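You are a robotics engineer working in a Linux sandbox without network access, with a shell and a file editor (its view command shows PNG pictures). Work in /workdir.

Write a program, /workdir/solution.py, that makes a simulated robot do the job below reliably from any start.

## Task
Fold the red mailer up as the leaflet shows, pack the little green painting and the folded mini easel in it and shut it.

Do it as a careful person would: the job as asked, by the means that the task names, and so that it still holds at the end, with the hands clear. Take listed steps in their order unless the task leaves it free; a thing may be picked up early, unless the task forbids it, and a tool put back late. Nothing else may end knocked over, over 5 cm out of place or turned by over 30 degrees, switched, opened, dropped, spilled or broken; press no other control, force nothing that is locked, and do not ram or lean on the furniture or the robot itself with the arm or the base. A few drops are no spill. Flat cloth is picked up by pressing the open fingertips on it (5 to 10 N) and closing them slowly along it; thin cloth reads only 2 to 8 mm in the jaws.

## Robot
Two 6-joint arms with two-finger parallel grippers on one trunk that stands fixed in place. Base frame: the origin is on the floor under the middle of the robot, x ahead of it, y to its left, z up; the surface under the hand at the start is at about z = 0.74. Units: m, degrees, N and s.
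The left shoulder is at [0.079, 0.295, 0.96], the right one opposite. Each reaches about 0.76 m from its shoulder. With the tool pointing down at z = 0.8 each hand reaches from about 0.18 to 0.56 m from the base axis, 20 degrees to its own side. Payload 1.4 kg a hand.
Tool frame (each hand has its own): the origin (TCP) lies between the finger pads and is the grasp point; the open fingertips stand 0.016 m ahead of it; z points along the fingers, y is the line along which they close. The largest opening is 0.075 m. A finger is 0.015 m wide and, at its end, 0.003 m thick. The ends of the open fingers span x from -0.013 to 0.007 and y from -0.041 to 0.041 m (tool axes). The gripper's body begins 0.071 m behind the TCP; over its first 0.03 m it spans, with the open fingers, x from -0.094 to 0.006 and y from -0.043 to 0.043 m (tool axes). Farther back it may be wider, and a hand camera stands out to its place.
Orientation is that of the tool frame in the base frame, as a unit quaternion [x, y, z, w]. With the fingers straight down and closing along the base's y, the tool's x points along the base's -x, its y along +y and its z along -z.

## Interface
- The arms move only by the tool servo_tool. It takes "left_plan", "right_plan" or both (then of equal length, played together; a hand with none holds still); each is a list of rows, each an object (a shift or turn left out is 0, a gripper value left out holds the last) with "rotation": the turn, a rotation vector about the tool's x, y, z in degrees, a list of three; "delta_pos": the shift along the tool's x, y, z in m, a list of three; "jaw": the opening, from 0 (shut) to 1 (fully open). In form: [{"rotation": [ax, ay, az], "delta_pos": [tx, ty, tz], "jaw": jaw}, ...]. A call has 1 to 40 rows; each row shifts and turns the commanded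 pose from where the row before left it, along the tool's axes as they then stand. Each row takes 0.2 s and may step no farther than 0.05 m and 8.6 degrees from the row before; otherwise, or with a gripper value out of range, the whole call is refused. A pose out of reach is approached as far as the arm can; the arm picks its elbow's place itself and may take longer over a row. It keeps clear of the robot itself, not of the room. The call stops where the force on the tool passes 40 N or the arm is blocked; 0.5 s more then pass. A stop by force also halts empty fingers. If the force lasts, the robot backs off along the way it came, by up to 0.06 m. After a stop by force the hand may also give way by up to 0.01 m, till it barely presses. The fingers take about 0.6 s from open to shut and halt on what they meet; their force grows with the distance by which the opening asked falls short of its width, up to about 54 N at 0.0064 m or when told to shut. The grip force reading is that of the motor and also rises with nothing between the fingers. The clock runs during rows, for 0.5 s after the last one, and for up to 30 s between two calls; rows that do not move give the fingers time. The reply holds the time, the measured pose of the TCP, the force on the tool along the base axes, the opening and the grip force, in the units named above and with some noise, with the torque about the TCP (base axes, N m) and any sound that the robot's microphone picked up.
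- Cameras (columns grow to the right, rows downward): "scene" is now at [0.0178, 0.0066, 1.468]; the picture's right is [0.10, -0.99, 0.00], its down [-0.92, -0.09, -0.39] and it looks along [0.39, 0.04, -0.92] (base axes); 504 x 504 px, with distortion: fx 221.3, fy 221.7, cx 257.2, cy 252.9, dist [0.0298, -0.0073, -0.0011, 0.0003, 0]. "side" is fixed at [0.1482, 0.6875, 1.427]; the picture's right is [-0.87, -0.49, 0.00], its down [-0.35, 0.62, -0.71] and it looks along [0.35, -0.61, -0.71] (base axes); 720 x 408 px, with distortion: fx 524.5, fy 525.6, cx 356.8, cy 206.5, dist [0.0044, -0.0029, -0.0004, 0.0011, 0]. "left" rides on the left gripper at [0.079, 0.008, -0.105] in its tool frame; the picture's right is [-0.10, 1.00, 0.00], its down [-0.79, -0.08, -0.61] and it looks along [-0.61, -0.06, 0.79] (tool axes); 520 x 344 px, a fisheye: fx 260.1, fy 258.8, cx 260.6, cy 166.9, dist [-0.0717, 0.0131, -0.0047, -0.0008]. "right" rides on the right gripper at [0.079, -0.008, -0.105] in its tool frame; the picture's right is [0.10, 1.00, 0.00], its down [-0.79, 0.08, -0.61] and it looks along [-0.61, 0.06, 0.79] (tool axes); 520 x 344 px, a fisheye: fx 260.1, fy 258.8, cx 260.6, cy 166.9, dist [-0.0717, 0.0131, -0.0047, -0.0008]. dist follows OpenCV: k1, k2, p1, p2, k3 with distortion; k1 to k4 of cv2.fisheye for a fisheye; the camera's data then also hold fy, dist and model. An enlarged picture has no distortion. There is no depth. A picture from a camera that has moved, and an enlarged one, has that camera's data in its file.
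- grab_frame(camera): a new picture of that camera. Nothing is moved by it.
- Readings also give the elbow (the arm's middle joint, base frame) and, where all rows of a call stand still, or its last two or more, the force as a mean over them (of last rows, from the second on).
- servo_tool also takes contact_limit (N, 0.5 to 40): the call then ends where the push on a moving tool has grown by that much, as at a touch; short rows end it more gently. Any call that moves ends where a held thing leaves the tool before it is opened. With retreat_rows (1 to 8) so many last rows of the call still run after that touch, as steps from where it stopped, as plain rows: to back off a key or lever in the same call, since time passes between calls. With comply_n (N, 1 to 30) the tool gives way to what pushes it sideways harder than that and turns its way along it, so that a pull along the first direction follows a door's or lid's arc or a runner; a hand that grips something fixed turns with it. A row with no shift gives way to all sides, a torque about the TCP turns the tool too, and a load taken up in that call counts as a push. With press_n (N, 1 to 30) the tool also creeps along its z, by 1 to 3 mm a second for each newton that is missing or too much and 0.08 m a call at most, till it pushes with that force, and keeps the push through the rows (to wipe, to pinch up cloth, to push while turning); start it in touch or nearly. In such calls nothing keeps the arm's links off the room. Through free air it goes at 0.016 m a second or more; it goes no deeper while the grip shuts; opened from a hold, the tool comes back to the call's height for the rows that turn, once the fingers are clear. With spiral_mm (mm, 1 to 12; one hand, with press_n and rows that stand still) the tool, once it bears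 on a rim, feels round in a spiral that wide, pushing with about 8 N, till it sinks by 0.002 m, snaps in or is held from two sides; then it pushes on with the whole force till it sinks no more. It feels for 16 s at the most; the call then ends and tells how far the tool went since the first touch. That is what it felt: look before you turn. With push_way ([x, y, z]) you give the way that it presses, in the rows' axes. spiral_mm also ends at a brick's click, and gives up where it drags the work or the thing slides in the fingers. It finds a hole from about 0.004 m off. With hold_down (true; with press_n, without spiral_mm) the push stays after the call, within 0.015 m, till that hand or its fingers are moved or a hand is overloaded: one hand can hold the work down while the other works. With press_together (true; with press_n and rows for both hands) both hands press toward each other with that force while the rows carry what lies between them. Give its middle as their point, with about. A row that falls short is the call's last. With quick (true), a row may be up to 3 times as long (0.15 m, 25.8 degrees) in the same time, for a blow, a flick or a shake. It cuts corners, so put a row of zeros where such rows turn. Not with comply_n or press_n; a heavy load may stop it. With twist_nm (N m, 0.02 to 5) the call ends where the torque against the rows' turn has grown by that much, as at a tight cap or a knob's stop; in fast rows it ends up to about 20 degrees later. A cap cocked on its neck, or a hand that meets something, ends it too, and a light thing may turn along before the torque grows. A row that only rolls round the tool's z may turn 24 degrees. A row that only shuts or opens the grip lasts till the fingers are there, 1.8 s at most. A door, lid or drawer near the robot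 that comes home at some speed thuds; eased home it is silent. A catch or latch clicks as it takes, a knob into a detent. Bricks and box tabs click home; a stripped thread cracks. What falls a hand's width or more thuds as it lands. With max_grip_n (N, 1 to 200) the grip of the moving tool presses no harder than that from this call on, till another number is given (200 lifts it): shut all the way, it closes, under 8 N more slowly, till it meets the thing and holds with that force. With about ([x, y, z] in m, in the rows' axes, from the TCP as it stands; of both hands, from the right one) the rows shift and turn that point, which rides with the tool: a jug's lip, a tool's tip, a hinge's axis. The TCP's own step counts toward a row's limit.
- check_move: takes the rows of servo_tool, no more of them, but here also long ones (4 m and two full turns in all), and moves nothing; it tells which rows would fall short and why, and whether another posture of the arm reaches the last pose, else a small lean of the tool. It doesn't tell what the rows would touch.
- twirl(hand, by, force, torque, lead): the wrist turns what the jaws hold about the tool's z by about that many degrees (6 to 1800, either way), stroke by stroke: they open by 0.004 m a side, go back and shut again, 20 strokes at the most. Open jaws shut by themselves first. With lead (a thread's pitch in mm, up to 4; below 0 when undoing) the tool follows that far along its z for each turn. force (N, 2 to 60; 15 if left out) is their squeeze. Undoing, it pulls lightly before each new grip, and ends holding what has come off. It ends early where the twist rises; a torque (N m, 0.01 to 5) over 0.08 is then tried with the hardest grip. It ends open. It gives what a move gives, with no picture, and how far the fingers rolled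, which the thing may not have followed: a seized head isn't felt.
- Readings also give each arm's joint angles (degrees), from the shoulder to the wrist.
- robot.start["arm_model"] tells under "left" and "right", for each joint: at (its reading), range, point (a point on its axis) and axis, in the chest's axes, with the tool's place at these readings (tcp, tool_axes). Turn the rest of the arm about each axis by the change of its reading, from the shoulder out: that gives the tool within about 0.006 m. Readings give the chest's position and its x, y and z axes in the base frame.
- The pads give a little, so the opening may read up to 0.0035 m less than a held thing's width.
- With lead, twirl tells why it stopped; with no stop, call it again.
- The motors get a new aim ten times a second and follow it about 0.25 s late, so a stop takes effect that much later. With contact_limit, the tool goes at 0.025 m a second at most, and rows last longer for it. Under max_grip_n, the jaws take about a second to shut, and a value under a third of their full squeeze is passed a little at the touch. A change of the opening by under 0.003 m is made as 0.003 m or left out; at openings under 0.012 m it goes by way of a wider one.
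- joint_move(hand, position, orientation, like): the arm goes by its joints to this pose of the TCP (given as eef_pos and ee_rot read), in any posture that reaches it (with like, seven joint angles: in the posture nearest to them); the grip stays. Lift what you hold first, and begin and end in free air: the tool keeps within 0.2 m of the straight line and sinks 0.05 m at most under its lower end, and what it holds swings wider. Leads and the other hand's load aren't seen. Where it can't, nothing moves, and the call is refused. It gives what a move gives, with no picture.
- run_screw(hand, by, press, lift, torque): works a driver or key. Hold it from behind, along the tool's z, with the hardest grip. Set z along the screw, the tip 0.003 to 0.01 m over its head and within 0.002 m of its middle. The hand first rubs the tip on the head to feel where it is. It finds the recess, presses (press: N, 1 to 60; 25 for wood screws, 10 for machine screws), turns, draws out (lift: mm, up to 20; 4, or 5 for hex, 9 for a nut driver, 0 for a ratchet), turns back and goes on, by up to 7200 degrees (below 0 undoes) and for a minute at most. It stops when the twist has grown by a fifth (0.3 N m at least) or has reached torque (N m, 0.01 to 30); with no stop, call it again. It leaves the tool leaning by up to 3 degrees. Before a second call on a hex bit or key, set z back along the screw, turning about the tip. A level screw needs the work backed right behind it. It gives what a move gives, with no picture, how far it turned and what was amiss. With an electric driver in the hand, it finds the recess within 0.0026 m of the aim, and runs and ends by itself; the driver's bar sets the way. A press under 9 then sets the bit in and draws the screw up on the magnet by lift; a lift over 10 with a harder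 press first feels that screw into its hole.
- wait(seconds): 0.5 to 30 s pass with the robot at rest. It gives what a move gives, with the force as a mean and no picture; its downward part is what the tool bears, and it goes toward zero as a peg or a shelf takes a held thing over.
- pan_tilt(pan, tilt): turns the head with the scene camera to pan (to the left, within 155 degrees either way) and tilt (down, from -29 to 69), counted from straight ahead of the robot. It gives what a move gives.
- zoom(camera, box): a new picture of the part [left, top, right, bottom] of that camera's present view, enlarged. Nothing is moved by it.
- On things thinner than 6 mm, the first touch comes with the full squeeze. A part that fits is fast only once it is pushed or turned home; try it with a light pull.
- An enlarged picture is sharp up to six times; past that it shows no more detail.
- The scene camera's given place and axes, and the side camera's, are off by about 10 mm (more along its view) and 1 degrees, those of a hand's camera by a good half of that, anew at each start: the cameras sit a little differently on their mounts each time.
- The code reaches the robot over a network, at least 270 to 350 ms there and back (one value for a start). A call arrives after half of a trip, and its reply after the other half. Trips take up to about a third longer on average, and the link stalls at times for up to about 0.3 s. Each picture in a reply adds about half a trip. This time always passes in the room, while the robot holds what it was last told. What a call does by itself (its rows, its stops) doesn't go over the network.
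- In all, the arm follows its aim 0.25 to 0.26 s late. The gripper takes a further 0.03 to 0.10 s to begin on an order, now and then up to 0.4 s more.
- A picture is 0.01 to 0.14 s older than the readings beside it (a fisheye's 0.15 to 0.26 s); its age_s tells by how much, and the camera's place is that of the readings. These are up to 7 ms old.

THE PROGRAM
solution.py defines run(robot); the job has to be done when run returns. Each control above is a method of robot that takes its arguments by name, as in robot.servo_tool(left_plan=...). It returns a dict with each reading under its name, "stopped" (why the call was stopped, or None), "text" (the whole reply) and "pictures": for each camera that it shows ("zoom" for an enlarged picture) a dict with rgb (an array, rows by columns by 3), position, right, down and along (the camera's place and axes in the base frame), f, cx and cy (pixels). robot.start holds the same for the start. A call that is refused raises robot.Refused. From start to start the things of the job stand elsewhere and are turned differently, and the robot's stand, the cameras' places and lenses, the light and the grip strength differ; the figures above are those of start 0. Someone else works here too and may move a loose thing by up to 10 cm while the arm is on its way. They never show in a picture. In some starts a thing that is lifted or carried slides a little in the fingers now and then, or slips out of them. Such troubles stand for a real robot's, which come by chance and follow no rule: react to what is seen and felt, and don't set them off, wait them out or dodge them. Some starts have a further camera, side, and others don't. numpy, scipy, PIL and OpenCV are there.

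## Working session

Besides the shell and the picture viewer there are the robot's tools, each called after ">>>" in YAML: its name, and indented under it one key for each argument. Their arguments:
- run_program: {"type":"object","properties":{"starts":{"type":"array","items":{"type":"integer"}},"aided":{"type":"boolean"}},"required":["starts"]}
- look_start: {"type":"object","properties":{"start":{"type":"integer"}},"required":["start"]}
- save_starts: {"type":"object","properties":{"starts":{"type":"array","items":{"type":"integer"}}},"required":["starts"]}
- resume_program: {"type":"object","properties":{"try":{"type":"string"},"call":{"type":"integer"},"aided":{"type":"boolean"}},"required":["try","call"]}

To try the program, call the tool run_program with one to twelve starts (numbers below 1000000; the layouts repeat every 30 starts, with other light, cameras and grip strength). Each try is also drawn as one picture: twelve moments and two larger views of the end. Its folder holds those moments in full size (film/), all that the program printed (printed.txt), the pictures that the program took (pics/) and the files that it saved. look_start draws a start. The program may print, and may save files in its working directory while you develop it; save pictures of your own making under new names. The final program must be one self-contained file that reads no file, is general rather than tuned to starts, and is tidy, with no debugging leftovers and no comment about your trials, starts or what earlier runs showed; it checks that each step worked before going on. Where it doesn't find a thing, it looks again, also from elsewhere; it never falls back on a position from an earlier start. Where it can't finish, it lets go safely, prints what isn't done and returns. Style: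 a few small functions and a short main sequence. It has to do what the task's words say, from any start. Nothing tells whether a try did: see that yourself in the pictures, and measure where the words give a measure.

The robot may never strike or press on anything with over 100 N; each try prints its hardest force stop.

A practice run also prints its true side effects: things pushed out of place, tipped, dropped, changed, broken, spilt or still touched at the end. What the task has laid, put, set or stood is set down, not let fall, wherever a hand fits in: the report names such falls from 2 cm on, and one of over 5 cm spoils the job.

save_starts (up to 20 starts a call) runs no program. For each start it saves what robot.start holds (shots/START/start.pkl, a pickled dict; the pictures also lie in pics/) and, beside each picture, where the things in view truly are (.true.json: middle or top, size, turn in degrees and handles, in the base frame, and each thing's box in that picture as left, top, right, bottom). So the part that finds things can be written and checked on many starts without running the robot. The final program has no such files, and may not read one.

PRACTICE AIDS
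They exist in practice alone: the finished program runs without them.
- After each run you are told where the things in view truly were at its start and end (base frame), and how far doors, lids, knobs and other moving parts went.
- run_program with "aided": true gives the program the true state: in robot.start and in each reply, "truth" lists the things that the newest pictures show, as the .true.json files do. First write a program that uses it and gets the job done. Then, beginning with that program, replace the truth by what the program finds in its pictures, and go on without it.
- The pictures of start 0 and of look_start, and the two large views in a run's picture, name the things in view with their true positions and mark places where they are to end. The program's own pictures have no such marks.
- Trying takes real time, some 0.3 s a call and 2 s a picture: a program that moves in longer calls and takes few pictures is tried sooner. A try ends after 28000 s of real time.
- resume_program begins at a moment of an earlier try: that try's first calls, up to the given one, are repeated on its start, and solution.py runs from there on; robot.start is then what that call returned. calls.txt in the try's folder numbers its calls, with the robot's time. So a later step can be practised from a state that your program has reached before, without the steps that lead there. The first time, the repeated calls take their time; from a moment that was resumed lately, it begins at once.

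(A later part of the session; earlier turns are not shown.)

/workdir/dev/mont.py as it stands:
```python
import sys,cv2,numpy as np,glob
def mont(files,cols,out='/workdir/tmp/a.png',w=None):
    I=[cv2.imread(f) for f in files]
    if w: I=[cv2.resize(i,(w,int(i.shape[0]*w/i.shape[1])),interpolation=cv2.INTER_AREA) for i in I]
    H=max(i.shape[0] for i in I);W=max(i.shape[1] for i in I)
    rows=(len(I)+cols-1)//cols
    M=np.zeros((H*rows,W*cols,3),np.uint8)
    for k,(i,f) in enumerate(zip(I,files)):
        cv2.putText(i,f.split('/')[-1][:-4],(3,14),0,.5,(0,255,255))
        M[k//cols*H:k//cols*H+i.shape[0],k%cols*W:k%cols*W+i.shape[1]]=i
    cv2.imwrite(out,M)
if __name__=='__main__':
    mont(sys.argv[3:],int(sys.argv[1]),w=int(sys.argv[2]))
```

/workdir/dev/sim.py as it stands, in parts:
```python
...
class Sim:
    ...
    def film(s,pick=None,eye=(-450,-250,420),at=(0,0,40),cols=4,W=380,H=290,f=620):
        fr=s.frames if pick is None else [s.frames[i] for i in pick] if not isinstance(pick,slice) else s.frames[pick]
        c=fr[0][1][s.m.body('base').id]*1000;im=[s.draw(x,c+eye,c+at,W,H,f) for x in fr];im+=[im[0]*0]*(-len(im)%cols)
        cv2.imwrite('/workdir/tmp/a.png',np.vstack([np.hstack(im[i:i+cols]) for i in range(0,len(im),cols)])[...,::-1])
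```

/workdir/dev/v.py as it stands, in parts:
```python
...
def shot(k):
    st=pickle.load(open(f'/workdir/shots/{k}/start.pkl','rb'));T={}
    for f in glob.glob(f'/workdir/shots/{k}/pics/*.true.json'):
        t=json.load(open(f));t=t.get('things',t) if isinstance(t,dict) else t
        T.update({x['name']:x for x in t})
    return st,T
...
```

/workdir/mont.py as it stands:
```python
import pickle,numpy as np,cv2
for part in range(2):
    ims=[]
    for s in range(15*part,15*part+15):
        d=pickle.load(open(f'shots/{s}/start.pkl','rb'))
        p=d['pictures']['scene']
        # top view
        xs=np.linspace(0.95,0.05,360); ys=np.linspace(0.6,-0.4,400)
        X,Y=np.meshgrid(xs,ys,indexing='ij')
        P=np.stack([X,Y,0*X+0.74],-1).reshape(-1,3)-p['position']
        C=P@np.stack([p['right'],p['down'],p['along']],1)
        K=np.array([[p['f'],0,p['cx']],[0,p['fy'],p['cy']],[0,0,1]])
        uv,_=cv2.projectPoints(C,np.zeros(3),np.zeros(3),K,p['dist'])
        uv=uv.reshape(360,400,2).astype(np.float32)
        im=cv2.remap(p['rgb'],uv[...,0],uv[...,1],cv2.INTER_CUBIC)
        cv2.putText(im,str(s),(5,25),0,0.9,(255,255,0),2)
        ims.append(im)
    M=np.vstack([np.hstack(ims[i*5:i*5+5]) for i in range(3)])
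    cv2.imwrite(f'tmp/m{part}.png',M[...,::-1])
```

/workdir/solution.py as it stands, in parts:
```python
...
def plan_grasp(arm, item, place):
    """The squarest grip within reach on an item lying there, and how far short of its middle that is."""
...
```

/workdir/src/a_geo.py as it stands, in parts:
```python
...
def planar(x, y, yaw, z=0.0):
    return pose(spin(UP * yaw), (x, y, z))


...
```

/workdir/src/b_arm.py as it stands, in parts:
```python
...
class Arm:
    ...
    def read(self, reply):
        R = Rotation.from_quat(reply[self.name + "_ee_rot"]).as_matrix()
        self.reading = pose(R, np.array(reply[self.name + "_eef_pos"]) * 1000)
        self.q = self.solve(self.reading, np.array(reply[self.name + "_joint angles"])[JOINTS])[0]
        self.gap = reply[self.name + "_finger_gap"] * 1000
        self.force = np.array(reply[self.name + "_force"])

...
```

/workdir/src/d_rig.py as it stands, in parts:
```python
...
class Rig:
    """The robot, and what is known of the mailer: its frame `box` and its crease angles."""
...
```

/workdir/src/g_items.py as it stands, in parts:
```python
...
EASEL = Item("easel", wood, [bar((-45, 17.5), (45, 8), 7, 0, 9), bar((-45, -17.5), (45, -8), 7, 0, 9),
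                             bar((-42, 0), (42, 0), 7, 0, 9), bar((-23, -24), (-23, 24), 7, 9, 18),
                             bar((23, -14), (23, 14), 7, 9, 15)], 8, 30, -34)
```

>>> run_program:
  starts: [4,9,10,1,17,5]
  aided: true

```text
start 4: the program ran to its end; ended at 422 s after 184 calls; force stops 0; side effects: mailer back is still touched; mailer right back ear is still touched; picture: runs/066_start4/film.png
truly, at the start (base frame, m): red mailer middle [0.392, 0.179, 0.741], turned -72.0 degrees; little green painting middle [0.411, -0.176, 0.748], turned -127.0 degrees; red mailer inside top [0.396, 0.18, 0.743], turned -72.0 degrees; folded mini easel middle [0.686, -0.047, 0.749], turned -78.0 degrees; red mailer front wall middle [0.31, 0.152, 0.741], turned to 0.0 degrees (shut 90.0, open 0.0); red mailer left front ear middle [0.277, 0.257, 0.741], turned to -0.0 degrees (shut 90.0, open 0.0); red mailer right front ear middle [0.345, 0.048, 0.741], turned to -0.0 degrees (shut 90.0, open 0.0); red mailer left outer wall middle [0.355, 0.291, 0.741], turned to -0.0 degrees (shut 90.0, open 0.0); red mailer left wall top middle [0.345, 0.322, 0.741], turned to 0.0 degrees (shut 90.0, open 0.0); red mailer right outer wall middle [0.428, 0.067, 0.741], turned to -0.0 degrees (shut 90.0, open 0.0); red mailer back wall middle [0.474, 0.205, 0.741], turned to -0.0 degrees (shut 90.0, open 0.0); red mailer left inner wall middle [0.335, 0.353, 0.741], turned to 0.0 degrees (shut 90.0, open 0.0); red mailer right wall top middle [0.439, 0.035, 0.741], turned to 0.0 degrees (shut 90.0, open 0.0); red mailer left back ear middle [0.439, 0.309, 0.741], turned to 0.0 degrees (shut 90.0, open 0.0); red mailer right back ear middle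 [0.506, 0.1, 0.741], turned to 0.0 degrees (shut 90.0, open 0.0); red mailer right inner wall middle [0.449, 0.005, 0.741], turned to 0.0 degrees (shut 90.0, open 0.0)
truly, at the end (base frame, m): red mailer middle [0.39, -0.001, 0.742], turned -90.0 degrees; little green painting middle [0.395, -0.422, 0.748], turned -110.0 degrees; red mailer inside top [0.394, -0.001, 0.743], turned -90.0 degrees; folded mini easel middle [0.399, -0.334, 0.749], turned -95.0 degrees; red mailer right back ear middle [0.474, -0.105, 0.758], turned to 42.3 degrees (shut 90.0, open 0.0); red mailer back wall middle [0.476, -0.002, 0.741], turned to 0.0 degrees (shut 90.0, open 0.0); red mailer left back ear middle [0.476, 0.108, 0.742], turned to 0.1 degrees (shut 90.0, open 0.0); red mailer right outer wall middle [0.389, -0.119, 0.742], turned to 0.0 degrees (shut 90.0, open 0.0); red mailer right wall top middle [0.389, -0.152, 0.742], turned to -0.1 degrees (shut 90.0, open 0.0); red mailer lid middle [0.561, -0.003, 0.741], turned to 0.1 degrees (shut 90.0, open 0.0); red mailer right lid wing middle [0.561, -0.101, 0.742], turned to 0.1 degrees (shut 90.0, open 0.0); red mailer left lid wing middle [0.562, 0.096, 0.742], turned to 0.2 degrees (shut 90.0, open 0.0); red mailer right inner wall middle [0.389, -0.184, 0.742], turned to 0.1 degrees (shut 90.0, open 0.0); red mailer left outer wall middle [0.391, 0.117, 0.742], turned to 0.1 degrees (shut 90.0, open 0.0); red mailer left wall top middle [0.391, 0.15, 0.742], turned to -0.1 degrees (shut 90.0, open 0.0); red mailer left inner wall middle [0.392, 0.182, 0.742], turned to -0.1 degrees (shut 90.0, open 0.0)
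truly, parts that move: red mailer front wall turns from 90 (shut) to 0 (open) degrees: 0 at the start, 0 to 0.1 on the way, 0 at the end; red mailer left front ear turns from 90 (shut) to 0 (open) degrees: -0 at the start, -0 to 172 on the way, 95.3 at the end; red mailer right front ear turns from 90 (shut) to 0 (open) degrees: -0 at the start, -0 to 172 on the way, 95.3 at the end; red mailer left outer wall turns from 90 (shut) to 0 (open) degrees: -0 at the start, -0 to 0.2 on the way, 0.1 at the end; red mailer left wall top turns from 90 (shut) to 0 (open) degrees: 0 at the start, -0.1 to 0 on the way, -0.1 at the end; red mailer right outer wall turns from 90 (shut) to 0 (open) degrees: -0 at the start, -0 to 0.2 on the way, 0 at the end; red mailer back wall turns from 90 (shut) to 0 (open) degrees: -0 at the start, -0 to -0 on the way, 0 at the end; red mailer left inner wall turns from 90 (shut) to 0 (open) degrees: 0 at the start, -0.1 to 0 on the way, -0.1 at the end
table 272.0 648.0 [-9.4  5.7]
painting hand [ 407.5 -171. ] 144 0.71
gap 51.7 [-1.2  1.   7.3] [-2.  -0.2 -0.7]
easel hand [642.7   4.2] 32 0.87
easel hand [642.7   6.2] 32 0.87
gap 34.4 [-5.3 -3.2  4.5] [-1.7 -0.7 -3.4]
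drag [   7. -194.] -20 l 8 8.2 | drag [ -2. -92.] -19 l 8 10.8 | drag [ -6. -11.] -19 r 8 5.3 | drag [27. -3.] -8 l 8 9.9 | drag [2. 2.] -2 arc | box 6 5 y-2 t0 | rfe=48 | R[-1  1 -1] f[ 8 -2  5] g0.0 L[ 2 -4 -1] f[ 6 -2 28] g0.0
flat | box 6 5 y-2 t0 | rfe=172 | R[ 0 -1  2] f[ 4 -3 13] g0.0 L[ 2 -4 -1] f[ 6 -2 28] g0.0
ear | box 6 5 y-2 t0 | rfe=95 | R[1 0 0] f[ 0 -2  0] g0.0 L[0 1 0] f[ 1 -2  0] g0.0
crease_ear | box -0 0 y0 t0 | rfe=95 | g 0.0 0.0 f 17 31
arc | box 6 5 y-1 t0 | rfe=95 lfe=50 | R[ 4 -4  0] f[ 6 -2 29] g0.0 L[-2  2 -1] f[ 7 -1  4] g0.0
flat | box 6 5 y-1 t0 | rfe=95 lfe=172 | R[ 4 -4  0] f[ 6 -2 28] g0.0 L[0 0 2] f[ 4  2 12] g0.0
ear | box 6 5 y-1 t0 | rfe=95 lfe=95 | R[ 1  1 -1] f[ 0 -2 -1] g0.0 L[0 0 1] f[-1 -2  1] g0.0
crease_ear | box 0 0 y1 t0 | lfe=95 | g 0.0 0.0 f 30 13
again | box 0 0 y-0 t0 |  | g 0.0 0.0 f 0 0
   >> right hand out of reach, approached as far as the arm can: row 12 (row 12: the arm would meet the other arm; short by 0.003 m and 2.0 degrees)
FAILED crease_ear a move fell short

start 9: the program ran to its end; ended at 324 s after 144 calls; force stops 0; side effects: mailer front is still touched; picture: runs/066_start9/film.png
truly, at the start (base frame, m): red mailer middle [0.374, 0.127, 0.741], turned -101.0 degrees; little green painting middle [0.402, -0.157, 0.748], turned 43.0 degrees; red mailer inside top [0.378, 0.126, 0.743], turned -101.0 degrees; folded mini easel middle [0.514, -0.09, 0.749], turned 87.0 degrees; red mailer front wall middle [0.29, 0.144, 0.741], turned to 0.0 degrees (shut 90.0, open 0.0); red mailer left front ear middle [0.312, 0.252, 0.741], turned to -0.0 degrees (shut 90.0, open 0.0); red mailer right front ear middle [0.269, 0.036, 0.741], turned to -0.0 degrees (shut 90.0,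 open 0.0); red mailer left outer wall middle [0.397, 0.243, 0.741], turned to -0.0 degrees (shut 90.0, open 0.0); red mailer left wall top middle [0.403, 0.275, 0.741], turned to 0.0 degrees (shut 90.0, open 0.0); red mailer right outer wall middle [0.35, 0.011, 0.741], turned to -0.0 degrees (shut 90.0, open 0.0); red mailer back wall middle [0.458, 0.11, 0.741], turned to -0.0 degrees (shut 90.0, open 0.0); red mailer left inner wall middle [0.41, 0.307, 0.741], turned to 0.0 degrees (shut 90.0, open 0.0); red mailer right wall top middle [0.344, -0.021, 0.741], turned to 0.0 degrees (shut 90.0, open 0.0); red mailer left back ear middle [0.478, 0.218, 0.741], turned to 0.0 degrees (shut 90.0, open 0.0); poured clock face middle [0.615, -0.585, 0.788], turned -90.0 degrees; red mailer right back ear middle [0.435, 0.003, 0.741], turned to 0.0 degrees (shut 90.0, open 0.0)
truly, at the end (base frame, m): red mailer middle [0.342, 0.012, 0.742], turned -94.0 degrees; little green painting middle [0.385, -0.416, 0.748], turned 71.0 degrees; red mailer inside top [0.346, 0.012, 0.743], turned -94.0 degrees; folded mini easel middle [0.407, -0.329, 0.749], turned 84.0 degrees; red mailer front wall middle [0.257, 0.017, 0.741], turned to 0.0 degrees (shut 90.0, open 0.0); red mailer right front ear middle [0.251, -0.091, 0.75], turned to 21.1 degrees (shut 90.0, open 0.0); red mailer left front ear middle [0.264, 0.127, 0.741], turned to 0.1 degrees (shut 90.0, open 0.0); red mailer right wall top middle [0.333, -0.139, 0.742], turned to 0.0 degrees (shut 90.0, open 0.0); red mailer right inner wall middle [0.331, -0.171, 0.742], turned to 0.0 degrees (shut 90.0, open 0.0); red mailer right outer wall middle [0.335, -0.106, 0.742], turned to 0.0 degrees (shut 90.0, open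 0.0); red mailer left outer wall middle [0.349, 0.13, 0.742], turned to 0.0 degrees (shut 90.0, open 0.0); red mailer left wall top middle [0.351, 0.163, 0.742], turned to -0.1 degrees (shut 90.0, open 0.0); red mailer left inner wall middle [0.354, 0.195, 0.742], turned to 0.1 degrees (shut 90.0, open 0.0); red mailer back wall middle [0.428, 0.007, 0.742], turned to -0.1 degrees (shut 90.0, open 0.0); red mailer right back ear middle [0.42, -0.103, 0.742], turned to 0.1 degrees (shut 90.0, open 0.0); red mailer left back ear middle [0.433, 0.116, 0.742], turned to 0.0 degrees (shut 90.0, open 0.0)
truly, parts that move: red mailer front wall turns from 90 (shut) to 0 (open) degrees: 0 at the start, 0 to 0.1 on the way, 0 at the end; red mailer left front ear turns from 90 (shut) to 0 (open) degrees: -0 at the start, -0 to 0.1 on the way, 0.1 at the end; red mailer right front ear turns from 90 (shut) to 0 (open) degrees: -0 at the start, -0 to 47 on the way, 21.1 at the end; red mailer left outer wall turns from 90 (shut) to 0 (open) degrees: -0 at the start, -0 to 0.1 on the way, 0 at the end; red mailer left wall top turns from 90 (shut) to 0 (open) degrees: 0 at the start, -0.1 to 0 on the way, -0.1 at the end; red mailer right outer wall turns from 90 (shut) to 0 (open) degrees: -0 at the start, -0 to -0 on the way, 0 at the end; red mailer back wall turns from 90 (shut) to 0 (open) degrees: -0 at the start, -0.1 to -0 on the way, -0.1 at the end; red mailer left inner wall turns from 90 (shut) to 0 (open) degrees: 0 at the start, -0.1 to 0.1 on the way, 0.1 at the end
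table 248.0 564.0 [15.   0.5]
painting hand [ 414.9 -156.7] 132 0.72
gap 51.7 [-0.8  2.1  8.8] [-3.4 -2.2 -1.2]
easel hand [527.8 -90.5] 176 0.9
gap 0.0 [-3.3 -0.3  6.1] [-0.6 -2.2 -2.2]
FAILED the easel is not in the hand
easel hand [588.  -90.5] 180 0.91
gap 29.4 [-1.8 -0.6  5.9] [ 0.3 -2.4 -2.4]
drag [ -23. -108.] 11 l 8 8.5 | drag [-11. -26.] 11 l 8 3.7 | drag [ 8. -1.] 3 arc | box 2 -15 y0 t0 | rfe=47 | R[ 0  0 -2] f[ 7 -1  5] g0.0 L[ 5 -5 -1] f[ 7 -2 28] g0.0
   >> right hand out of reach, approached as far as the arm can: row 3 (row 3: the arm would meet the robot's body; short by 0.004 m and 4.0 degrees)
FAILED crease_ear a move fell short

start 10: the program ran to its end; ended at 390 s after 180 calls; force stops 0; side effects: mailer back is still touched; mailer right back ear is still touched; picture: runs/066_start10/film.png
truly, at the start (base frame, m): red mailer middle [0.473, 0.159, 0.741], turned -95.0 degrees; little green painting middle [0.449, -0.148, 0.748], turned 38.0 degrees; red mailer inside top [0.477, 0.159, 0.743], turned -95.0 degrees; folded mini easel middle [0.646, -0.089, 0.749], turned -153.0 degrees; red mailer front wall middle [0.387, 0.166, 0.741], turned to -0.0 degrees (shut 90.0, open 0.0); red mailer left front ear middle [0.397, 0.275, 0.741], turned to -0.0 degrees (shut 90.0, open 0.0); red mailer right front ear middle [0.38, 0.056, 0.741], turned to -0.0 degrees (shut 90.0, open 0.0); red mailer left outer wall middle [0.482, 0.277, 0.741], turned to -0.0 degrees (shut 90.0, open 0.0); red mailer right outer wall middle [0.463, 0.042, 0.741], turned to -0.0 degrees (shut 90.0, open 0.0); red mailer left wall top middle [0.485, 0.31, 0.741], turned to 0.0 degrees (shut 90.0, open 0.0); red mailer right wall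 top middle [0.461, 0.009, 0.741], turned to 0.0 degrees (shut 90.0, open 0.0); red mailer left inner wall middle [0.487, 0.342, 0.741], turned to 0.0 degrees (shut 90.0, open 0.0); red mailer right inner wall middle [0.458, -0.023, 0.741], turned to 0.0 degrees (shut 90.0, open 0.0); red mailer back wall middle [0.559, 0.152, 0.741], turned to -0.0 degrees (shut 90.0, open 0.0); red mailer left back ear middle [0.566, 0.262, 0.741], turned to 0.0 degrees (shut 90.0, open 0.0); red mailer right back ear middle [0.548, 0.043, 0.741], turned to 0.0 degrees (shut 90.0, open 0.0)
truly, at the end (base frame, m): red mailer middle [0.459, 0.015, 0.742], turned -92.0 degrees; little green painting middle [0.443, -0.413, 0.748], turned 73.0 degrees; red mailer inside top [0.463, 0.014, 0.743], turned -92.0 degrees; folded mini easel middle [0.434, -0.326, 0.749], turned -97.0 degrees; red mailer right back ear middle [0.54, -0.098, 0.742], turned to 0.1 degrees (shut 90.0, open 0.0); red mailer back wall middle [0.545, 0.012, 0.741], turned to 0.0 degrees (shut 90.0, open 0.0); red mailer left back ear middle [0.547, 0.121, 0.742], turned to 0.2 degrees (shut 90.0, open 0.0); red mailer right wall top middle [0.454, -0.136, 0.742], turned to -0.0 degrees (shut 90.0, open 0.0); red mailer right outer wall middle [0.455, -0.103, 0.742], turned to 0.0 degrees (shut 90.0, open 0.0); red mailer right inner wall middle [0.453, -0.168, 0.742], turned to 0.0 degrees (shut 90.0, open 0.0); red mailer lid middle [0.629, 0.009, 0.741], turned to 0.1 degrees (shut 90.0, open 0.0); red mailer right lid wing middle [0.627, -0.09, 0.742], turned to 0.1 degrees (shut 90.0, open 0.0); red mailer left lid wing middle [0.634, 0.107, 0.742], turned to 0.1 degrees (shut 90.0, open 0.0); red mailer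 left outer wall middle [0.463, 0.133, 0.742], turned to 0.0 degrees (shut 90.0, open 0.0); red mailer left wall top middle [0.464, 0.165, 0.742], turned to -0.1 degrees (shut 90.0, open 0.0); red mailer left inner wall middle [0.465, 0.198, 0.742], turned to 0.1 degrees (shut 90.0, open 0.0)
truly, parts that move: red mailer front wall turns from 90 (shut) to 0 (open) degrees: -0 at the start, -0.1 to 0.1 on the way, 0.1 at the end; red mailer left front ear turns from 90 (shut) to 0 (open) degrees: -0 at the start, -0 to 172 on the way, 94.7 at the end; red mailer right front ear turns from 90 (shut) to 0 (open) degrees: -0 at the start, -0 to 172 on the way, 94.6 at the end; red mailer left outer wall turns from 90 (shut) to 0 (open) degrees: -0 at the start, -0 to -0 on the way, 0 at the end; red mailer right outer wall turns from 90 (shut) to 0 (open) degrees: -0 at the start, -0 to 0.1 on the way, 0 at the end; red mailer left wall top turns from 90 (shut) to 0 (open) degrees: 0 at the start, -0.2 to 0 on the way, -0.1 at the end; red mailer right wall top turns from 90 (shut) to 0 (open) degrees: 0 at the start, 0 to 0 on the way, -0 at the end; red mailer left inner wall turns from 90 (shut) to 0 (open) degrees: 0 at the start, 0 to 0.2 on the way, 0.1 at the end
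table 364.0 644.0 [-4.  -4.1]
painting hand [ 441.  -151.2] 128 0.69
gap 51.8 [-1.2  2.4  5.7] [-1.6 -0.9 -1.4]
easel hand [637.3 -94. ] -64 0.86
gap 33.7 [2.7 2.  5.7] [ 1.  -1.8 -1.5]
drag [  10. -141.] 4 l 8 8.1 | drag [  4. -20.] 7 r 8 4.3 | drag [ -2. -10.] 3 arc | box -5 5 y1 t0 | rfe=49 | R[-2 -1 -2] f[ 8 -3  6] g0.0 L[ 2 -5  0] f[ 4 -2 27] g0.0
flat | box -5 5 y1 t0 | rfe=172 | R[0 0 2] f[ 2  2 11] g0.0 L[ 2 -5  0] f[ 5 -2 27] g0.0
ear | box -5 6 y1 t0 | rfe=95 | R[1 0 0] f[ 0 -2 -1] g0.0 L[0 2 0] f[-1 -4 -1] g0.0
crease_ear | box -0 1 y0 t0 | rfe=95 | g 0.0 0.0 f 15 29
arc | box -5 5 y1 t0 | rfe=95 lfe=49 | R[ 3 -5 -2] f[ 4 -2 27] g0.0 L[-2  0 -2] f[ 6 -3  4] g0.0
flat | box -5 5 y1 t0 | rfe=95 lfe=172 | R[ 3 -5 -2] f[ 4 -2 27] g0.0 L[ 0 -1  2] f[ 3 -3 12] g0.0
ear | box -5 5 y1 t0 | rfe=95 lfe=95 | R[0 1 1] f[ 1 -3  0] g0.0 L[ 0 -1  0] f[1 1 0] g0.0
crease_ear | box 0 0 y0 t0 | lfe=95 | g 0.0 0.0 f 29 13
drag [-39.  -9.] 3 l 8 6.8 | drag [-11.   1.] 2 again | box -1 0 y0 t0 |  | g 74.9 74.9 f 3 14
FAILED crease_ear the right hand cannot reach [ 530. -113.  781.]

start 1: the program ran to its end; ended at 396 s after 174 calls; force stops 0; side effects: mailer front is still touched; mailer left front ear is still touched; picture: runs/066_start1/film.png
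truly, at the start (base frame, m): red mailer middle [0.3, 0.062, 0.741], turned -66.0 degrees; little green painting middle [0.33, -0.217, 0.748], turned 172.0 degrees; red mailer inside top [0.303, 0.064, 0.743], turned -66.0 degrees; folded mini easel middle [0.509, -0.091, 0.749], turned 114.0 degrees; red mailer front wall middle [0.222, 0.027, 0.741], turned to 0.0 degrees (shut 90.0, open 0.0); red mailer left outer wall middle [0.251, 0.17, 0.741], turned to -0.0 degrees (shut 90.0, open 0.0); red mailer left front ear middle [0.177, 0.127, 0.741], turned to -0.0 degrees (shut 90.0, open 0.0); red mailer back wall middle [0.378, 0.098, 0.741], turned to -0.0 degrees (shut 90.0, open 0.0); red mailer left wall top middle [0.237, 0.2, 0.741], turned to 0.0 degrees (shut 90.0, open 0.0); red mailer left back ear middle [0.331, 0.197, 0.741], turned to 0.0 degrees (shut 90.0, open 0.0); red mailer left inner wall middle [0.224, 0.229, 0.741], turned to 0.0 degrees (shut 90.0, open 0.0); red mailer right outer wall middle [0.349, -0.045, 0.741], turned to -0.0 degrees (shut 90.0, open 0.0); red mailer right front ear middle [0.268, -0.073, 0.741], turned to -0.0 degrees (shut 90.0, open 0.0); red mailer right inner wall middle [0.376, -0.104, 0.741], turned to 0.0 degrees (shut 90.0, open 0.0); red mailer right back ear middle [0.422, -0.003, 0.741], turned to 0.0 degrees (shut 90.0, open 0.0); red mailer right wall top middle [0.362, -0.075, 0.741], turned to 0.0 degrees (shut 90.0, open 0.0)
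truly, at the end (base frame, m): red mailer middle [0.369, 0.012, 0.742], turned -87.0 degrees; little green painting middle [0.405, -0.412, 0.748], turned 71.0 degrees; red mailer inside top [0.373, 0.012, 0.743], turned -87.0 degrees; folded mini easel middle [0.561, -0.122, 0.749], turned 87.0 degrees; red mailer left front ear middle [0.279, 0.111, 0.758], turned to 42.6 degrees (shut 90.0, open 0.0); red mailer front wall middle [0.283, 0.008, 0.741], turned to 0.0 degrees (shut 90.0, open 0.0); red mailer right front ear middle [0.289, -0.075, 0.766], turned to 95.1 degrees (shut 90.0, open 0.0); red mailer left outer wall middle [0.363, 0.13, 0.742], turned to 0.1 degrees (shut 90.0, open 0.0); red mailer left wall top middle [0.361, 0.163, 0.742], turned to 0.3 degrees (shut 90.0, open 0.0); red mailer left inner wall middle [0.36, 0.195, 0.742], turned to 0.1 degrees (shut 90.0, open 0.0); red mailer right outer wall middle [0.375, -0.106, 0.742], turned to 0.0 degrees (shut 90.0, open 0.0); red mailer right wall top middle [0.377, -0.139, 0.742], turned to -0.1 degrees (shut 90.0, open 0.0); red mailer left back ear middle [0.448, 0.126, 0.742], turned to 0.5 degrees (shut 90.0, open 0.0); red mailer right inner wall middle [0.378, -0.171, 0.742], turned to 0.1 degrees (shut 90.0, open 0.0); red mailer back wall middle [0.455, 0.016, 0.742], turned to -0.0 degrees (shut 90.0, open 0.0); red mailer right back ear middle [0.459, -0.093, 0.742], turned to 0.1 degrees (shut 90.0, open 0.0)
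truly, parts that move: red mailer front wall turns from 90 (shut) to 0 (open) degrees: 0 at the start, 0 to 0.1 on the way, 0 at the end; red mailer left outer wall turns from 90 (shut) to 0 (open) degrees: -0 at the start, -0 to 0.1 on the way, 0.1 at the end; red mailer left front ear turns from 90 (shut) to 0 (open) degrees: -0 at the start, -0 to 42.6 on the way, 42.6 at the end; red mailer back wall turns from 90 (shut) to 0 (open) degrees: -0 at the start, -0.1 to -0 on the way, -0 at the end; red mailer left wall top turns from 90 (shut) to 0 (open) degrees: 0 at the start, -0.1 to 0.3 on the way, 0.3 at the end; red mailer left back ear turns from 90 (shut) to 0 (open) degrees: 0 at the start, 0 to 0.6 on the way, 0.5 at the end; red mailer left inner wall turns from 90 (shut) to 0 (open) degrees: 0 at the start, 0 to 0.1 on the way, 0.1 at the end; red mailer right outer wall turns from 90 (shut) to 0 (open) degrees: -0 at the start, -0 to 0.1 on the way, 0 at the end
table 192.0 512.0 [ 0.7 -2.9]
painting hand [ 325.1 -222.3] 80 0.7
gap 51.7 [-1.  -2.6  7.3] [-3.7  0.6 -2. ]
easel hand [506.6 -98.5] -156 0.89
gap 59.9 [-6.5 -2.7  8.9] [-4.9 -0.9 -2.6]
FAILED the easel is not in the hand
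easel hand [505.6 -96.5] -156 0.9
gap 0.0 [-2.1 -1.4  5.3] [-2.9 -2.3 -2.2]
FAILED the easel is not in the hand
drag [ 68. -72.] -25 r 8 7.5 | drag [  4. -11.] -25 l 8 1.4 | drag [  3. -11.] -24 l 10 3.6 | drag [-18. -13.] -17 r 10 5.5 | drag [24. -5.] -7 l 10 10.2 | drag [-4. -2.] -3 arc | box -4 -2 y1 t0 | rfe=51 | R[-2  0  0] f[ 7 -2  5] g0.0 L[ 5 -5 -1] f[ 7 -2 29] g0.0
flat | box -4 -2 y1 t0 | rfe=172 | R[ 0 -2  2] f[ 3 -1 11] g0.0 L[ 5 -5 -1] f[ 7 -2 29] g0.0
ear | box -4 -2 y1 t0 | rfe=95 | R[-1 -1  0] f[ 0 -2 -1] g0.0 L[0 1 0] f[ 0 -2 -1] g0.0
crease_ear | box 0 0 y-0 t0 | rfe=95 | g 0.0 0.0 f 15 32
   >> left hand out of reach, approached as far as the arm can: row 12 (row 12: the arm would meet the other arm; short by 0.004 m and 2.0 degrees)
FAILED crease_ear a move fell short

start 17: the program ran to its end; ended at 450 s after 200 calls; force stops 0; side effects: mailer back is still touched; mailer right back ear is still touched; picture: runs/066_start17/film.png
truly, at the start (base frame, m): red mailer middle [0.39, 0.097, 0.741], turned -169.0 degrees; little green painting middle [0.296, -0.206, 0.748], turned -31.0 degrees; red mailer inside top [0.391, 0.093, 0.743], turned -169.0 degrees; folded mini easel middle [0.437, -0.234, 0.749], turned 113.0 degrees; red mailer right outer wall middle [0.274, 0.075, 0.741], turned to -0.0 degrees (shut 90.0, open 0.0); red mailer right wall top middle [0.242, 0.069, 0.741], turned to -0.0 degrees (shut 90.0, open 0.0); red mailer right inner wall middle [0.21, 0.063, 0.741], turned to -0.0 degrees (shut 90.0, open 0.0); red mailer right front ear middle [0.267, 0.16, 0.741], turned to -0.0 degrees (shut 90.0, open 0.0); red mailer right back ear middle [0.298, -0.007, 0.741], turned to 0.0 degrees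 (shut 90.0, open 0.0); red mailer front wall middle [0.374, 0.181, 0.741], turned to 0.0 degrees (shut 90.0, open 0.0); red mailer back wall middle [0.406, 0.012, 0.741], turned to -0.0 degrees (shut 90.0, open 0.0); red mailer right lid wing middle [0.324, -0.09, 0.741], turned to 0.0 degrees (shut 90.0, open 0.0); red mailer lid middle [0.421, -0.071, 0.741], turned to -0.0 degrees (shut 90.0, open 0.0); red mailer left outer wall middle [0.506, 0.118, 0.741], turned to -0.0 degrees (shut 90.0, open 0.0); red mailer left front ear middle [0.482, 0.2, 0.741], turned to -0.0 degrees (shut 90.0, open 0.0); red mailer left back ear middle [0.514, 0.034, 0.741], turned to 0.0 degrees (shut 90.0, open 0.0)
truly, at the end (base frame, m): red mailer middle [0.399, 0.01, 0.742], turned -94.0 degrees; little green painting middle [0.41, -0.419, 0.748], turned -110.0 degrees; red mailer inside top [0.403, 0.01, 0.743], turned -94.0 degrees; folded mini easel middle [0.524, -0.233, 0.749], turned 86.0 degrees; red mailer right back ear middle [0.477, -0.099, 0.758], turned to 41.9 degrees (shut 90.0, open 0.0); red mailer back wall middle [0.485, 0.004, 0.741], turned to 0.0 degrees (shut 90.0, open 0.0); red mailer left back ear middle [0.491, 0.114, 0.742], turned to 0.1 degrees (shut 90.0, open 0.0); red mailer right outer wall middle [0.391, -0.108, 0.742], turned to 0.0 degrees (shut 90.0, open 0.0); red mailer right wall top middle [0.389, -0.14, 0.742], turned to -0.0 degrees (shut 90.0, open 0.0); red mailer lid middle [0.569, -0.001, 0.741], turned to 0.1 degrees (shut 90.0, open 0.0); red mailer right lid wing middle [0.564, -0.1, 0.742], turned to 0.2 degrees (shut 90.0, open 0.0); red mailer left lid wing middle [0.577, 0.097, 0.742], turned to 0.1 degrees (shut 90.0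, open 0.0); red mailer right inner wall middle [0.387, -0.173, 0.742], turned to 0.0 degrees (shut 90.0, open 0.0); red mailer left outer wall middle [0.407, 0.128, 0.742], turned to 0.0 degrees (shut 90.0, open 0.0); red mailer left wall top middle [0.409, 0.161, 0.742], turned to 0.0 degrees (shut 90.0, open 0.0); red mailer right front ear middle [0.309, -0.067, 0.766], turned to 95.0 degrees (shut 90.0, open 0.0)
truly, parts that move: red mailer right outer wall turns from 90 (shut) to 0 (open) degrees: -0 at the start, -0 to -0 on the way, 0 at the end; red mailer right wall top turns from 90 (shut) to 0 (open) degrees: -0 at the start, -0.1 to -0 on the way, -0 at the end; red mailer right inner wall turns from 90 (shut) to 0 (open) degrees: -0 at the start, -0 to 0.1 on the way, 0 at the end; red mailer right front ear turns from 90 (shut) to 0 (open) degrees: -0 at the start, -0 to 172 on the way, 95 at the end; red mailer right back ear turns from 90 (shut) to 0 (open) degrees: 0 at the start, 0 to 41.9 on the way, 41.9 at the end; red mailer front wall turns from 90 (shut) to 0 (open) degrees: 0 at the start, 0 to 0.1 on the way, 0 at the end; red mailer back wall turns from 90 (shut) to 0 (open) degrees: -0 at the start, -0 to -0 on the way, 0 at the end; red mailer right lid wing turns from 90 (shut) to 0 (open) degrees: 0 at the start, 0 to 0.2 on the way, 0.2 at the end
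table 216.0 688.0 [-12.7   1.4]
painting hand [ 282.7 -204.5] 60 0.69
gap 51.8 [-5.2 -7.5 22.5] [-2.2 -2.9 -0.6]
easel hand [ 423.7 -231.6] -156 0.88
gap 56.8 [-8.  -3.4 13.9] [-5.8 -1.8 -2.1]
FAILED the easel is not in the hand
easel hand [ 426.7 -233.6] -160 0.88
gap 43.9 [-4.5 -1.1 10. ] [-4.1 -2.1 -1.9]
FAILED the easel is not in the hand
drag [ 54. -37.] 78 r 8 2.0 | drag [  3. -17.] 59 r 8 7.0 | drag [-18.  27.] 41 l 8 6.3 | drag [35. -3.] 23 r 8 0.6 | drag [ 8. -1.] 13 r 8 2.0 | drag [-13.   1.] 6 l 8 5.6 | drag [1. 1.] 3 arc | box 1 12 y-0 t0 | rfe=50 | R[-1  1 -1] f[ 7 -1  6] g0.0 L[ 3 -4 -1] f[ 4 -1 28] g0.0
flat | box 1 12 y-0 t0 | rfe=172 | R[ 1 -1  2] f[ 7 -1 15] g0.0 L[ 3 -4 -1] f[ 6 -1 28] g0.0
ear | box 1 12 y-0 t0 | rfe=95 | R[ 1  0 -1] f[-1 -1  0] g0.0 L[ 0  1 -1] f[-1 -2  0] g0.0
crease_ear | box 0 0 y0 t0 | rfe=95 | g 0.0 0.0 f 37 30
arc | box 1 12 y-0 t0 | rfe=95 lfe=50 | R[ 4 -4  0] f[ 8 -1 28] g0.0 L[-2  2 -1] f[ 7 -2  5] g0.0
flat | box 1 12 y-0 t0 | rfe=95 lfe=172 | R[ 4 -4  0] f[ 7 -2 27] g0.0 L[ 1 -1  1] f[ 3 -1 11] g0.0
ear | box 1 12 y-0 t0 | rfe=95 lfe=95 | R[ 2  0 -1] f[ 0 -3  0] g0.0 L[ 0 -1  0] f[ 0 -2 -1] g0.0
crease_ear | box 0 0 y0 t0 | lfe=95 | g 0.0 0.0 f 31 12
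again | box 0 0 y0 t0 |  | g 0.0 0.0 f 0 0
   >> right hand out of reach, approached as far as the arm can: row 12 (row 12: the arm would meet the other arm; short by 0.003 m and 2.0 degrees)
FAILED crease_ear a move fell short

start 5: the program ran to its end; ended at 537 s after 238 calls; force stops 1, the hardest at 40 N; side effects: mailer is still touched; picture: runs/066_start5/film.png
truly, at the start (base frame, m): red mailer middle [0.384, 0.215, 0.741], turned -75.0 degrees; little green painting middle [0.294, -0.011, 0.748], turned -44.0 degrees; red mailer inside top [0.388, 0.216, 0.743], turned -75.0 degrees; folded mini easel middle [0.467, -0.094, 0.749], turned -11.0 degrees; red mailer front wall middle [0.302, 0.192, 0.741], turned to 0.0 degrees (shut 90.0, open 0.0); red mailer left front ear middle [0.274, 0.299, 0.741], turned to -0.0 degrees (shut 90.0, open 0.0); red mailer left outer wall middle [0.353, 0.329, 0.741], turned to -0.0 degrees (shut 90.0, open 0.0); red mailer right front ear middle [0.332, 0.087, 0.741], turned to -0.0 degrees (shut 90.0, open 0.0); red mailer left wall top middle [0.344, 0.361, 0.741], turned to 0.0 degrees (shut 90.0, open 0.0); red mailer back wall middle [0.468, 0.238, 0.741], turned to -0.0 degrees (shut 90.0, open 0.0); red mailer right outer wall middle [0.416, 0.101, 0.741], turned to -0.0 degrees (shut 90.0, open 0.0); red mailer left back ear middle [0.437, 0.344, 0.741], turned to 0.0 degrees (shut 90.0, open 0.0); red mailer left inner wall middle [0.336, 0.392, 0.741], turned to 0.0 degrees (shut 90.0, open 0.0); red mailer right wall top middle [0.424, 0.07, 0.741], turned to 0.0 degrees (shut 90.0, open 0.0); red mailer right back ear middle [0.495, 0.132, 0.741], turned to 0.0 degrees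 (shut 90.0, open 0.0); poured clock face middle [0.565, -0.585, 0.788], turned -90.0 degrees
truly, at the end (base frame, m): red mailer middle [0.429, 0.015, 0.741], turned -89.0 degrees; little green painting middle [0.41, -0.409, 0.748], turned -108.0 degrees; red mailer inside top [0.433, 0.015, 0.743], turned -89.0 degrees; folded mini easel middle [0.404, -0.32, 0.749], turned -93.0 degrees; red mailer right back ear middle [0.514, -0.067, 0.767], turned to 93.9 degrees (shut 90.0, open 0.0); red mailer left outer wall middle [0.427, 0.133, 0.742], turned to 0.2 degrees (shut 90.0, open 0.0); red mailer right lid wing middle [0.601, -0.081, 0.742], turned to 0.2 degrees (shut 90.0, open 0.0); red mailer left back ear middle [0.512, 0.099, 0.767], turned to 95.0 degrees (shut 90.0, open 0.0); red mailer left front ear middle [0.343, 0.097, 0.767], turned to 94.7 degrees (shut 90.0, open 0.0); red mailer back wall middle [0.515, 0.016, 0.742], turned to 0.6 degrees (shut 90.0, open 0.0); red mailer front wall middle [0.343, 0.014, 0.742], turned to 0.3 degrees (shut 90.0, open 0.0); red mailer left wall top middle [0.427, 0.166, 0.742], turned to 3.1 degrees (shut 90.0, open 0.0); red mailer lid middle [0.599, 0.017, 0.742], turned to -0.8 degrees (shut 90.0, open 0.0); red mailer right outer wall middle [0.43, -0.103, 0.742], turned to 0.2 degrees (shut 90.0, open 0.0); red mailer left inner wall middle [0.426, 0.197, 0.749], turned to 11.4 degrees (shut 90.0, open 0.0); red mailer right wall top middle [0.43, -0.136, 0.742], turned to -0.1 degrees (shut 90.0, open 0.0)
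truly, parts that move: red mailer front wall turns from 90 (shut) to 0 (open) degrees: 0 at the start, 0 to 0.3 on the way, 0.3 at the end; red mailer left front ear turns from 90 (shut) to 0 (open) degrees: -0 at the start, -0 to 172 on the way, 94.7 at the end; red mailer left outer wall turns from 90 (shut) to 0 (open) degrees: -0 at the start, -0 to 0.2 on the way, 0.2 at the end; red mailer right front ear turns from 90 (shut) to 0 (open) degrees: -0 at the start, -0 to 172 on the way, 94.9 at the end; red mailer left wall top turns from 90 (shut) to 0 (open) degrees: 0 at the start, -0.1 to 16.7 on the way, 3.1 at the end; red mailer back wall turns from 90 (shut) to 0 (open) degrees: -0 at the start, -0 to 0.6 on the way, 0.6 at the end; red mailer right outer wall turns from 90 (shut) to 0 (open) degrees: -0 at the start, -0 to 0.2 on the way, 0.2 at the end; red mailer left back ear turns from 90 (shut) to 0 (open) degrees: 0 at the start, -0.1 to 172 on the way, 95 at the end
table 316.0 704.0 [ 0.1 -5.7]
painting hand [288.6 -14.1] 44 0.74
gap 53.6 [-1.8 -2.2  7.5] [-2.2 -3.5 -1.3]
easel hand [ 458.7 -105.4] 76 0.81
gap 33.7 [-0.8 -0.8  3. ] [-2.7  1.1 -3.6]
drag [  48. -214.] -15 l 8 10.3 | drag [  25. -135.] -14 r 8 0.7 | drag [ 20. -84.] -15 r 8 -0.3 | drag [ 12. -34.] -17 l 8 9.7 | drag [-2. -5.] -4 r 8 5.8 | drag [ 4. -3.] -3 arc | box -6 4 y1 t0 | rfe=48 | R[-2 -1 -2] f[ 7 -2  4] g0.0 L[ 3 -5 -1] f[ 5 -1 28] g0.0
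flat | box -6 4 y1 t0 | rfe=172 | R[ 1 -1  1] f[3 0 9] g0.0 L[ 3 -5  0] f[ 5 -2 27] g0.0
ear | box -6 4 y1 t0 | rfe=95 | R[ 1  0 -1] f[ 0 -1  0] g0.0 L[0 0 1] f[ 0 -2 -1] g0.0
crease_ear | box 0 1 y0 t0 | rfe=95 | g 0.0 0.0 f 17 30
arc | box -6 3 y1 t0 | rfe=95 lfe=49 | R[ 2 -5 -1] f[ 5 -2 28] g0.0 L[-2  0 -1] f[ 7 -2  5] g0.0
flat | box -6 3 y1 t0 | rfe=95 lfe=172 | R[ 2 -4 -1] f[ 5 -1 28] g0.0 L[0 0 2] f[ 3 -1 11] g0.0
ear | box -6 3 y1 t0 | rfe=95 lfe=95 | R[ 0  0 -1] f[-1 -2 -1] g0.0 L[-2 -2  0] f[ 0 -3 -1] g0.0
crease_ear | box 0 0 y0 t0 | lfe=95 | g 0.0 0.0 f 29 11
again | box 0 0 y0 t0 |  | g 0.0 0.0 f 0 0
arc | box -6 3 y1 t0 | rfe=95 rbe=40 | R[ 1 -5 -7] f[ 9 -4  4] g0.0 L[ 1 -6 -4] f[ 2 -2 25] g0.0
flat | box -6 3 y1 t0 | rfe=95 rbe=172 | R[2 0 2] f[ 3 -1  8] g0.0 L[ 1 -6 -4] f[ 2 -1 25] g0.0
ear | box -6 3 y1 t0 | rfe=95 rbe=95 lfe=95 | R[ 8 -2 -8] f[0 2 0] g0.0 L[ 1 -2 -1] f[0 3 0] g0.0
crease_ear | box 0 0 y0 t0 | rbe=95 | g 0.0 0.0 f 11 27
arc | box -6 3 y1 t0 | rbe=95 lfe=95 lbe=45 | R[ 3 -4 -4] f[ 4 -2 27] g0.0 L[-1 -5 -3] f[ 7 -4  5] g0.0
flat | box -6 3 y1 t0 | rbe=95 lfe=95 lbe=172 | R[ 3 -4 -4] f[ 5 -1 25] g0.0 L[ 0 -1  2] f[ 2 -1  9] g0.0
ear | box -6 3 y1 t0 | rfe=95 rbe=95 lfe=95 lbe=95 | R[ 8 -1 -8] f[ 0  4 -1] g0.0 L[ 0 -3 -2] f[ 0 -1  0] g0.0
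crease_ear | box 0 0 y0 t0 | lbe=95 | g 0.0 0.0 f 27 12
arc | box -6 3 y1 t0 | rfe=95 rbe=95 lfe=95 lbe=95 lt=17 li=30 | R[ 4 -5 -4] f[ 4 -2 28] g0.0 L[ 0  0 -2] f[ 8 -3  3] g0.0
lip | box -6 3 y1 t0 | rfe=95 rbe=95 lfe=95 lbe=95 lt=3 li=11 | R[ 8 -1 -8] f[-1  3  0] g0.0 L[ 1 -3  0] f[ 0 -1  0] g0.0
lip | box 0 0 y0 t0 | li=11 lt=3 | g 0.0 0.0 f 28 11
   >> stopped in row 9 (left hand): the force on the tool passed its limit at 40 N (the readings are from after the stop); the commanded pose is now the measured one
FAILED crease_wall stopped in row 9 (left hand): the force on the tool passed its limit at 40 N (the readings are from after the stop); the commanded pose is now the measured one
```

```bash
cd /workdir; for k in 1 17 9; do ls runs/066_start$k/pics | tr '\n' ' ' | cut -c1-900; echo; done; sed -n 44,80p runs/066_start1/calls.txt | tr '\n' ';'
```

```text
000_left.json 000_left.png 000_right.json 000_right.png 000_scene.json 000_scene.png 000_side.json 000_side.png 006_scene.json 006_scene.png 007_zoom.json 007_zoom.png 010_right.json 010_right.png 013_right.json 013_right.png 015_right.json 015_right.png 018_right.json 018_right.png 021_right.json 021_right.png 024_right.json 024_right.png 026_right.json 026_right.png 029_right.json 029_right.png 033_left.json 033_left.png 035_left.json 035_left.png 038_left.json 038_left.png 041_left.json 041_left.png 043_left.json 043_left.png 046_left.json 046_left.png 048_left.json 048_left.png 051_left.json 051_left.png 056_zoom.json 056_zoom.png 059_zoom.json 059_zoom.png 062_right.json 062_right.png 075_zoom.json 075_zoom.png 077_right.json 077_right.png 086_zoom.json 086_zoom.png 089_right.json 089_right.png 099_zoom.json 099_zoom.png 106_zoom.json 106_zoom.png 113_zoom.json 113_zoom.png 120_zoom

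000_left.json 000_left.png 000_right.json 000_right.png 000_scene.json 000_scene.png 000_side.json 000_side.png 006_scene.json 006_scene.png 007_zoom.json 007_zoom.png 010_right.json 010_right.png 013_right.json 013_right.png 016_right.json 016_right.png 018_right.json 018_right.png 021_right.json 021_right.png 024_right.json 024_right.png 026_right.json 026_right.png 029_right.json 029_right.png 033_left.json 033_left.png 035_left.json 035_left.png 038_left.json 038_left.png 041_left.json 041_left.png 043_left.json 043_left.png 046_left.json 046_left.png 048_left.json 048_left.png 051_left.json 051_left.png 056_zoom.json 056_zoom.png 059_zoom.json 059_zoom.png 062_right.json 062_right.png 075_zoom.json 075_zoom.png 077_right.json 077_right.png 086_zoom.json 086_zoom.png 089_right.json 089_right.png 099_zoom.json 099_zoom.png 106_zoom.json 106_zoom.png 113_zoom.json 113_zoom.png 120_zoom

000_left.json 000_left.png 000_right.json 000_right.png 000_scene.json 000_scene.png 000_side.json 000_side.png 006_scene.json 006_scene.png 007_zoom.json 007_zoom.png 010_right.json 010_right.png 013_right.json 013_right.png 016_right.json 016_right.png 019_right.json 019_right.png 021_right.json 021_right.png 024_right.json 024_right.png 026_right.json 026_right.png 029_right.json 029_right.png 033_left.json 033_left.png 036_left.json 036_left.png 039_left.json 039_left.png 042_left.json 042_left.png 044_left.json 044_left.png 047_left.json 047_left.png 049_left.json 049_left.png 052_left.json 052_left.png 057_zoom.json 057_zoom.png 060_zoom.json 060_zoom.png 063_right.json 063_right.png 076_zoom.json 076_zoom.png 078_right.json 078_right.png 087_zoom.json 087_zoom.png 090_right.json 090_right.png 103_zoom.json 103_zoom.png 110_zoom.json 110_zoom.png 117_zoom.json 117_zoom.png 121_righ

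44 94.3 s wait;45 95.6 s wait;46 95.9 s zoom;47 101.5 s servo_tool;48 101.8 s grab_frame;49 105.4 s servo_tool;50 109.6 s servo_tool;51 111.1 s servo_tool;52 112.8 s servo_tool;53 118.4 s servo_tool;54 120.0 s servo_tool;55 121.3 s servo_tool;56 123.5 s servo_tool;57 125.9 s servo_tool;58 126.2 s zoom;59 131.8 s servo_tool;60 132.2 s grab_frame;61 135.9 s servo_tool;62 141.7 s servo_tool;63 142.8 s servo_tool;64 145.1 s servo_tool;65 147.2 s servo_tool;66 151.2 s servo_tool;67 151.6 s zoom;68 157.2 s servo_tool;69 157.5 s grab_frame;70 161.1 s servo_tool;71 167.0 s servo_tool;72 168.1 s servo_tool;73 169.7 s servo_tool;74 171.7 s servo_tool;75 175.8 s servo_tool;76 177.1 s wait;77 177.4 s zoom;78 181.9 s servo_tool;79 184.3 s servo_tool;80 186.9 s servo_tool;
```

```bash
cd /workdir; python3 dev/mont.py 3 480 runs/066_start1/pics/{077,089}_right.png runs/066_start17/pics/{077,089}_right.png runs/066_start9/pics/{078,090}_right.png; python3 - <<'E'
exec(open('dev/v.py').read())
for k,(x,y,yaw) in {1:(506.6,-98.5,-156),17:(423.7,-231.6,-156),9:(527.8,-90.5,176),109:(588,-90.5,180),4:(642.7,6.2,32),10:(637,-94,-64),5:(458,-105,76)}.items():
    class R: start=shot(k%100)[0]
    rig=Rig(R);g,s=plan_grasp(rig.right,EASEL,planar(x,y,yaw,740));print(k,g.at,g.R[:,2]*10,s)
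E
```

```text
1 [503.7 -99.8 743.6] [ 5.5  2.4 -8. ] 8.0
17 [ 420.8 -232.9  743.6] [ 5.5  2.4 -8. ] 8.0
9 [524.6 -90.3 743.6] [ 6.  -0.4 -8. ] 8.0
109 [584.8 -90.5 743.6] [ 6.  0. -8.] 8.0
4 [634.6   1.1 744. ] [ 5.7  3.5 -7.4] 14
10 [ 644.6 -103.   744. ] [ 6.1 -2.7 -7.4] -8.0
5 [461.1 -92.6 743.6] [ 1.5  5.8 -8. ] -8.0
```

View /workdir/tmp/a.png

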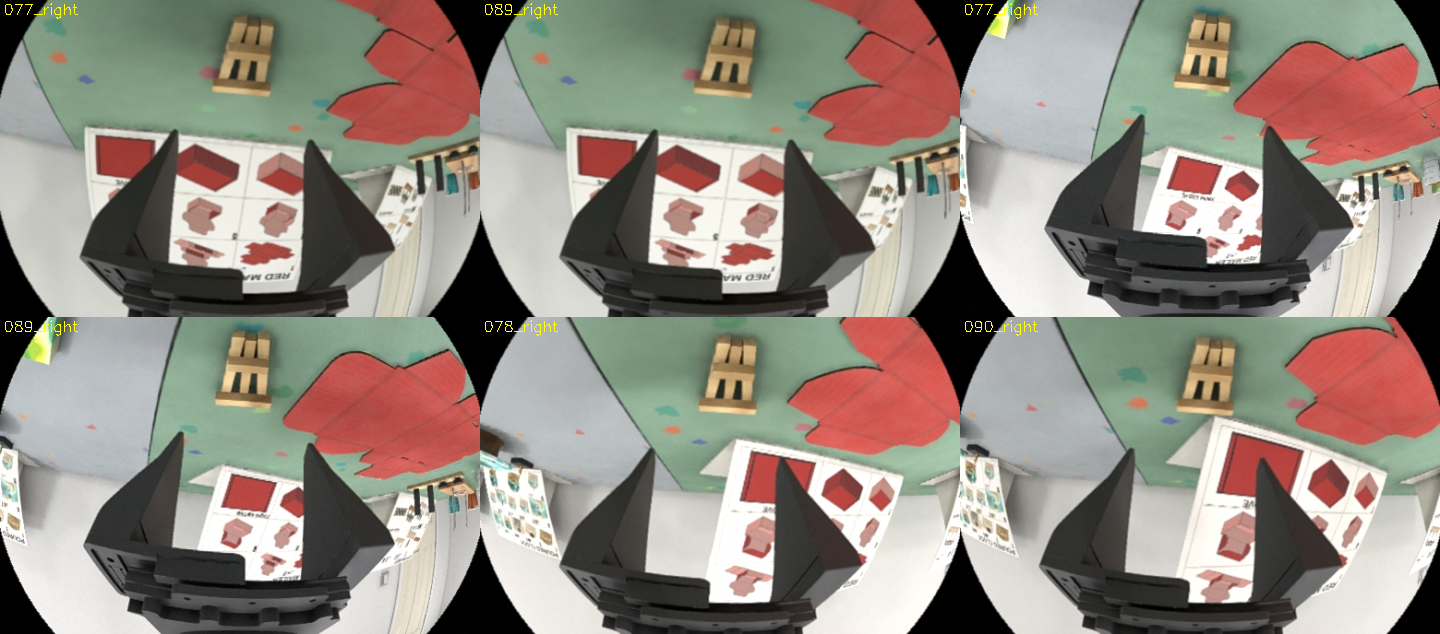

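```bash
cd /workdir; tail -5 runs/066_start5/calls.txt; ls runs/066_start5/film runs/065_start4/film; python3 - <<'E'
import cv2,numpy as np
a=[cv2.imread(f'/workdir/runs/{r}/film.png')[600:] for r in('066_start5','065_start4')]
cv2.imwrite('/workdir/tmp/a.png',np.vstack(a))
E
```

```text
234 526.1 s servo_tool
235 527.5 s servo_tool
236 528.9 s servo_tool
237 533.9 s servo_tool
238 536.4 s servo_tool
runs/065_start4/film:
00_0s.png
01_20s.png
02_46s.png
03_69s.png
04_96s.png
05_125s.png
06_174s.png
07_222s.png
08_287s.png
09_359s.png
10_449s.png
11_538s.png

runs/066_start5/film:
00_0s.png
01_19s.png
02_55s.png
03_76s.png
04_110s.png
05_145s.png
06_185s.png
07_235s.png
08_298s.png
09_353s.png
10_437s.png
11_537s.png
```

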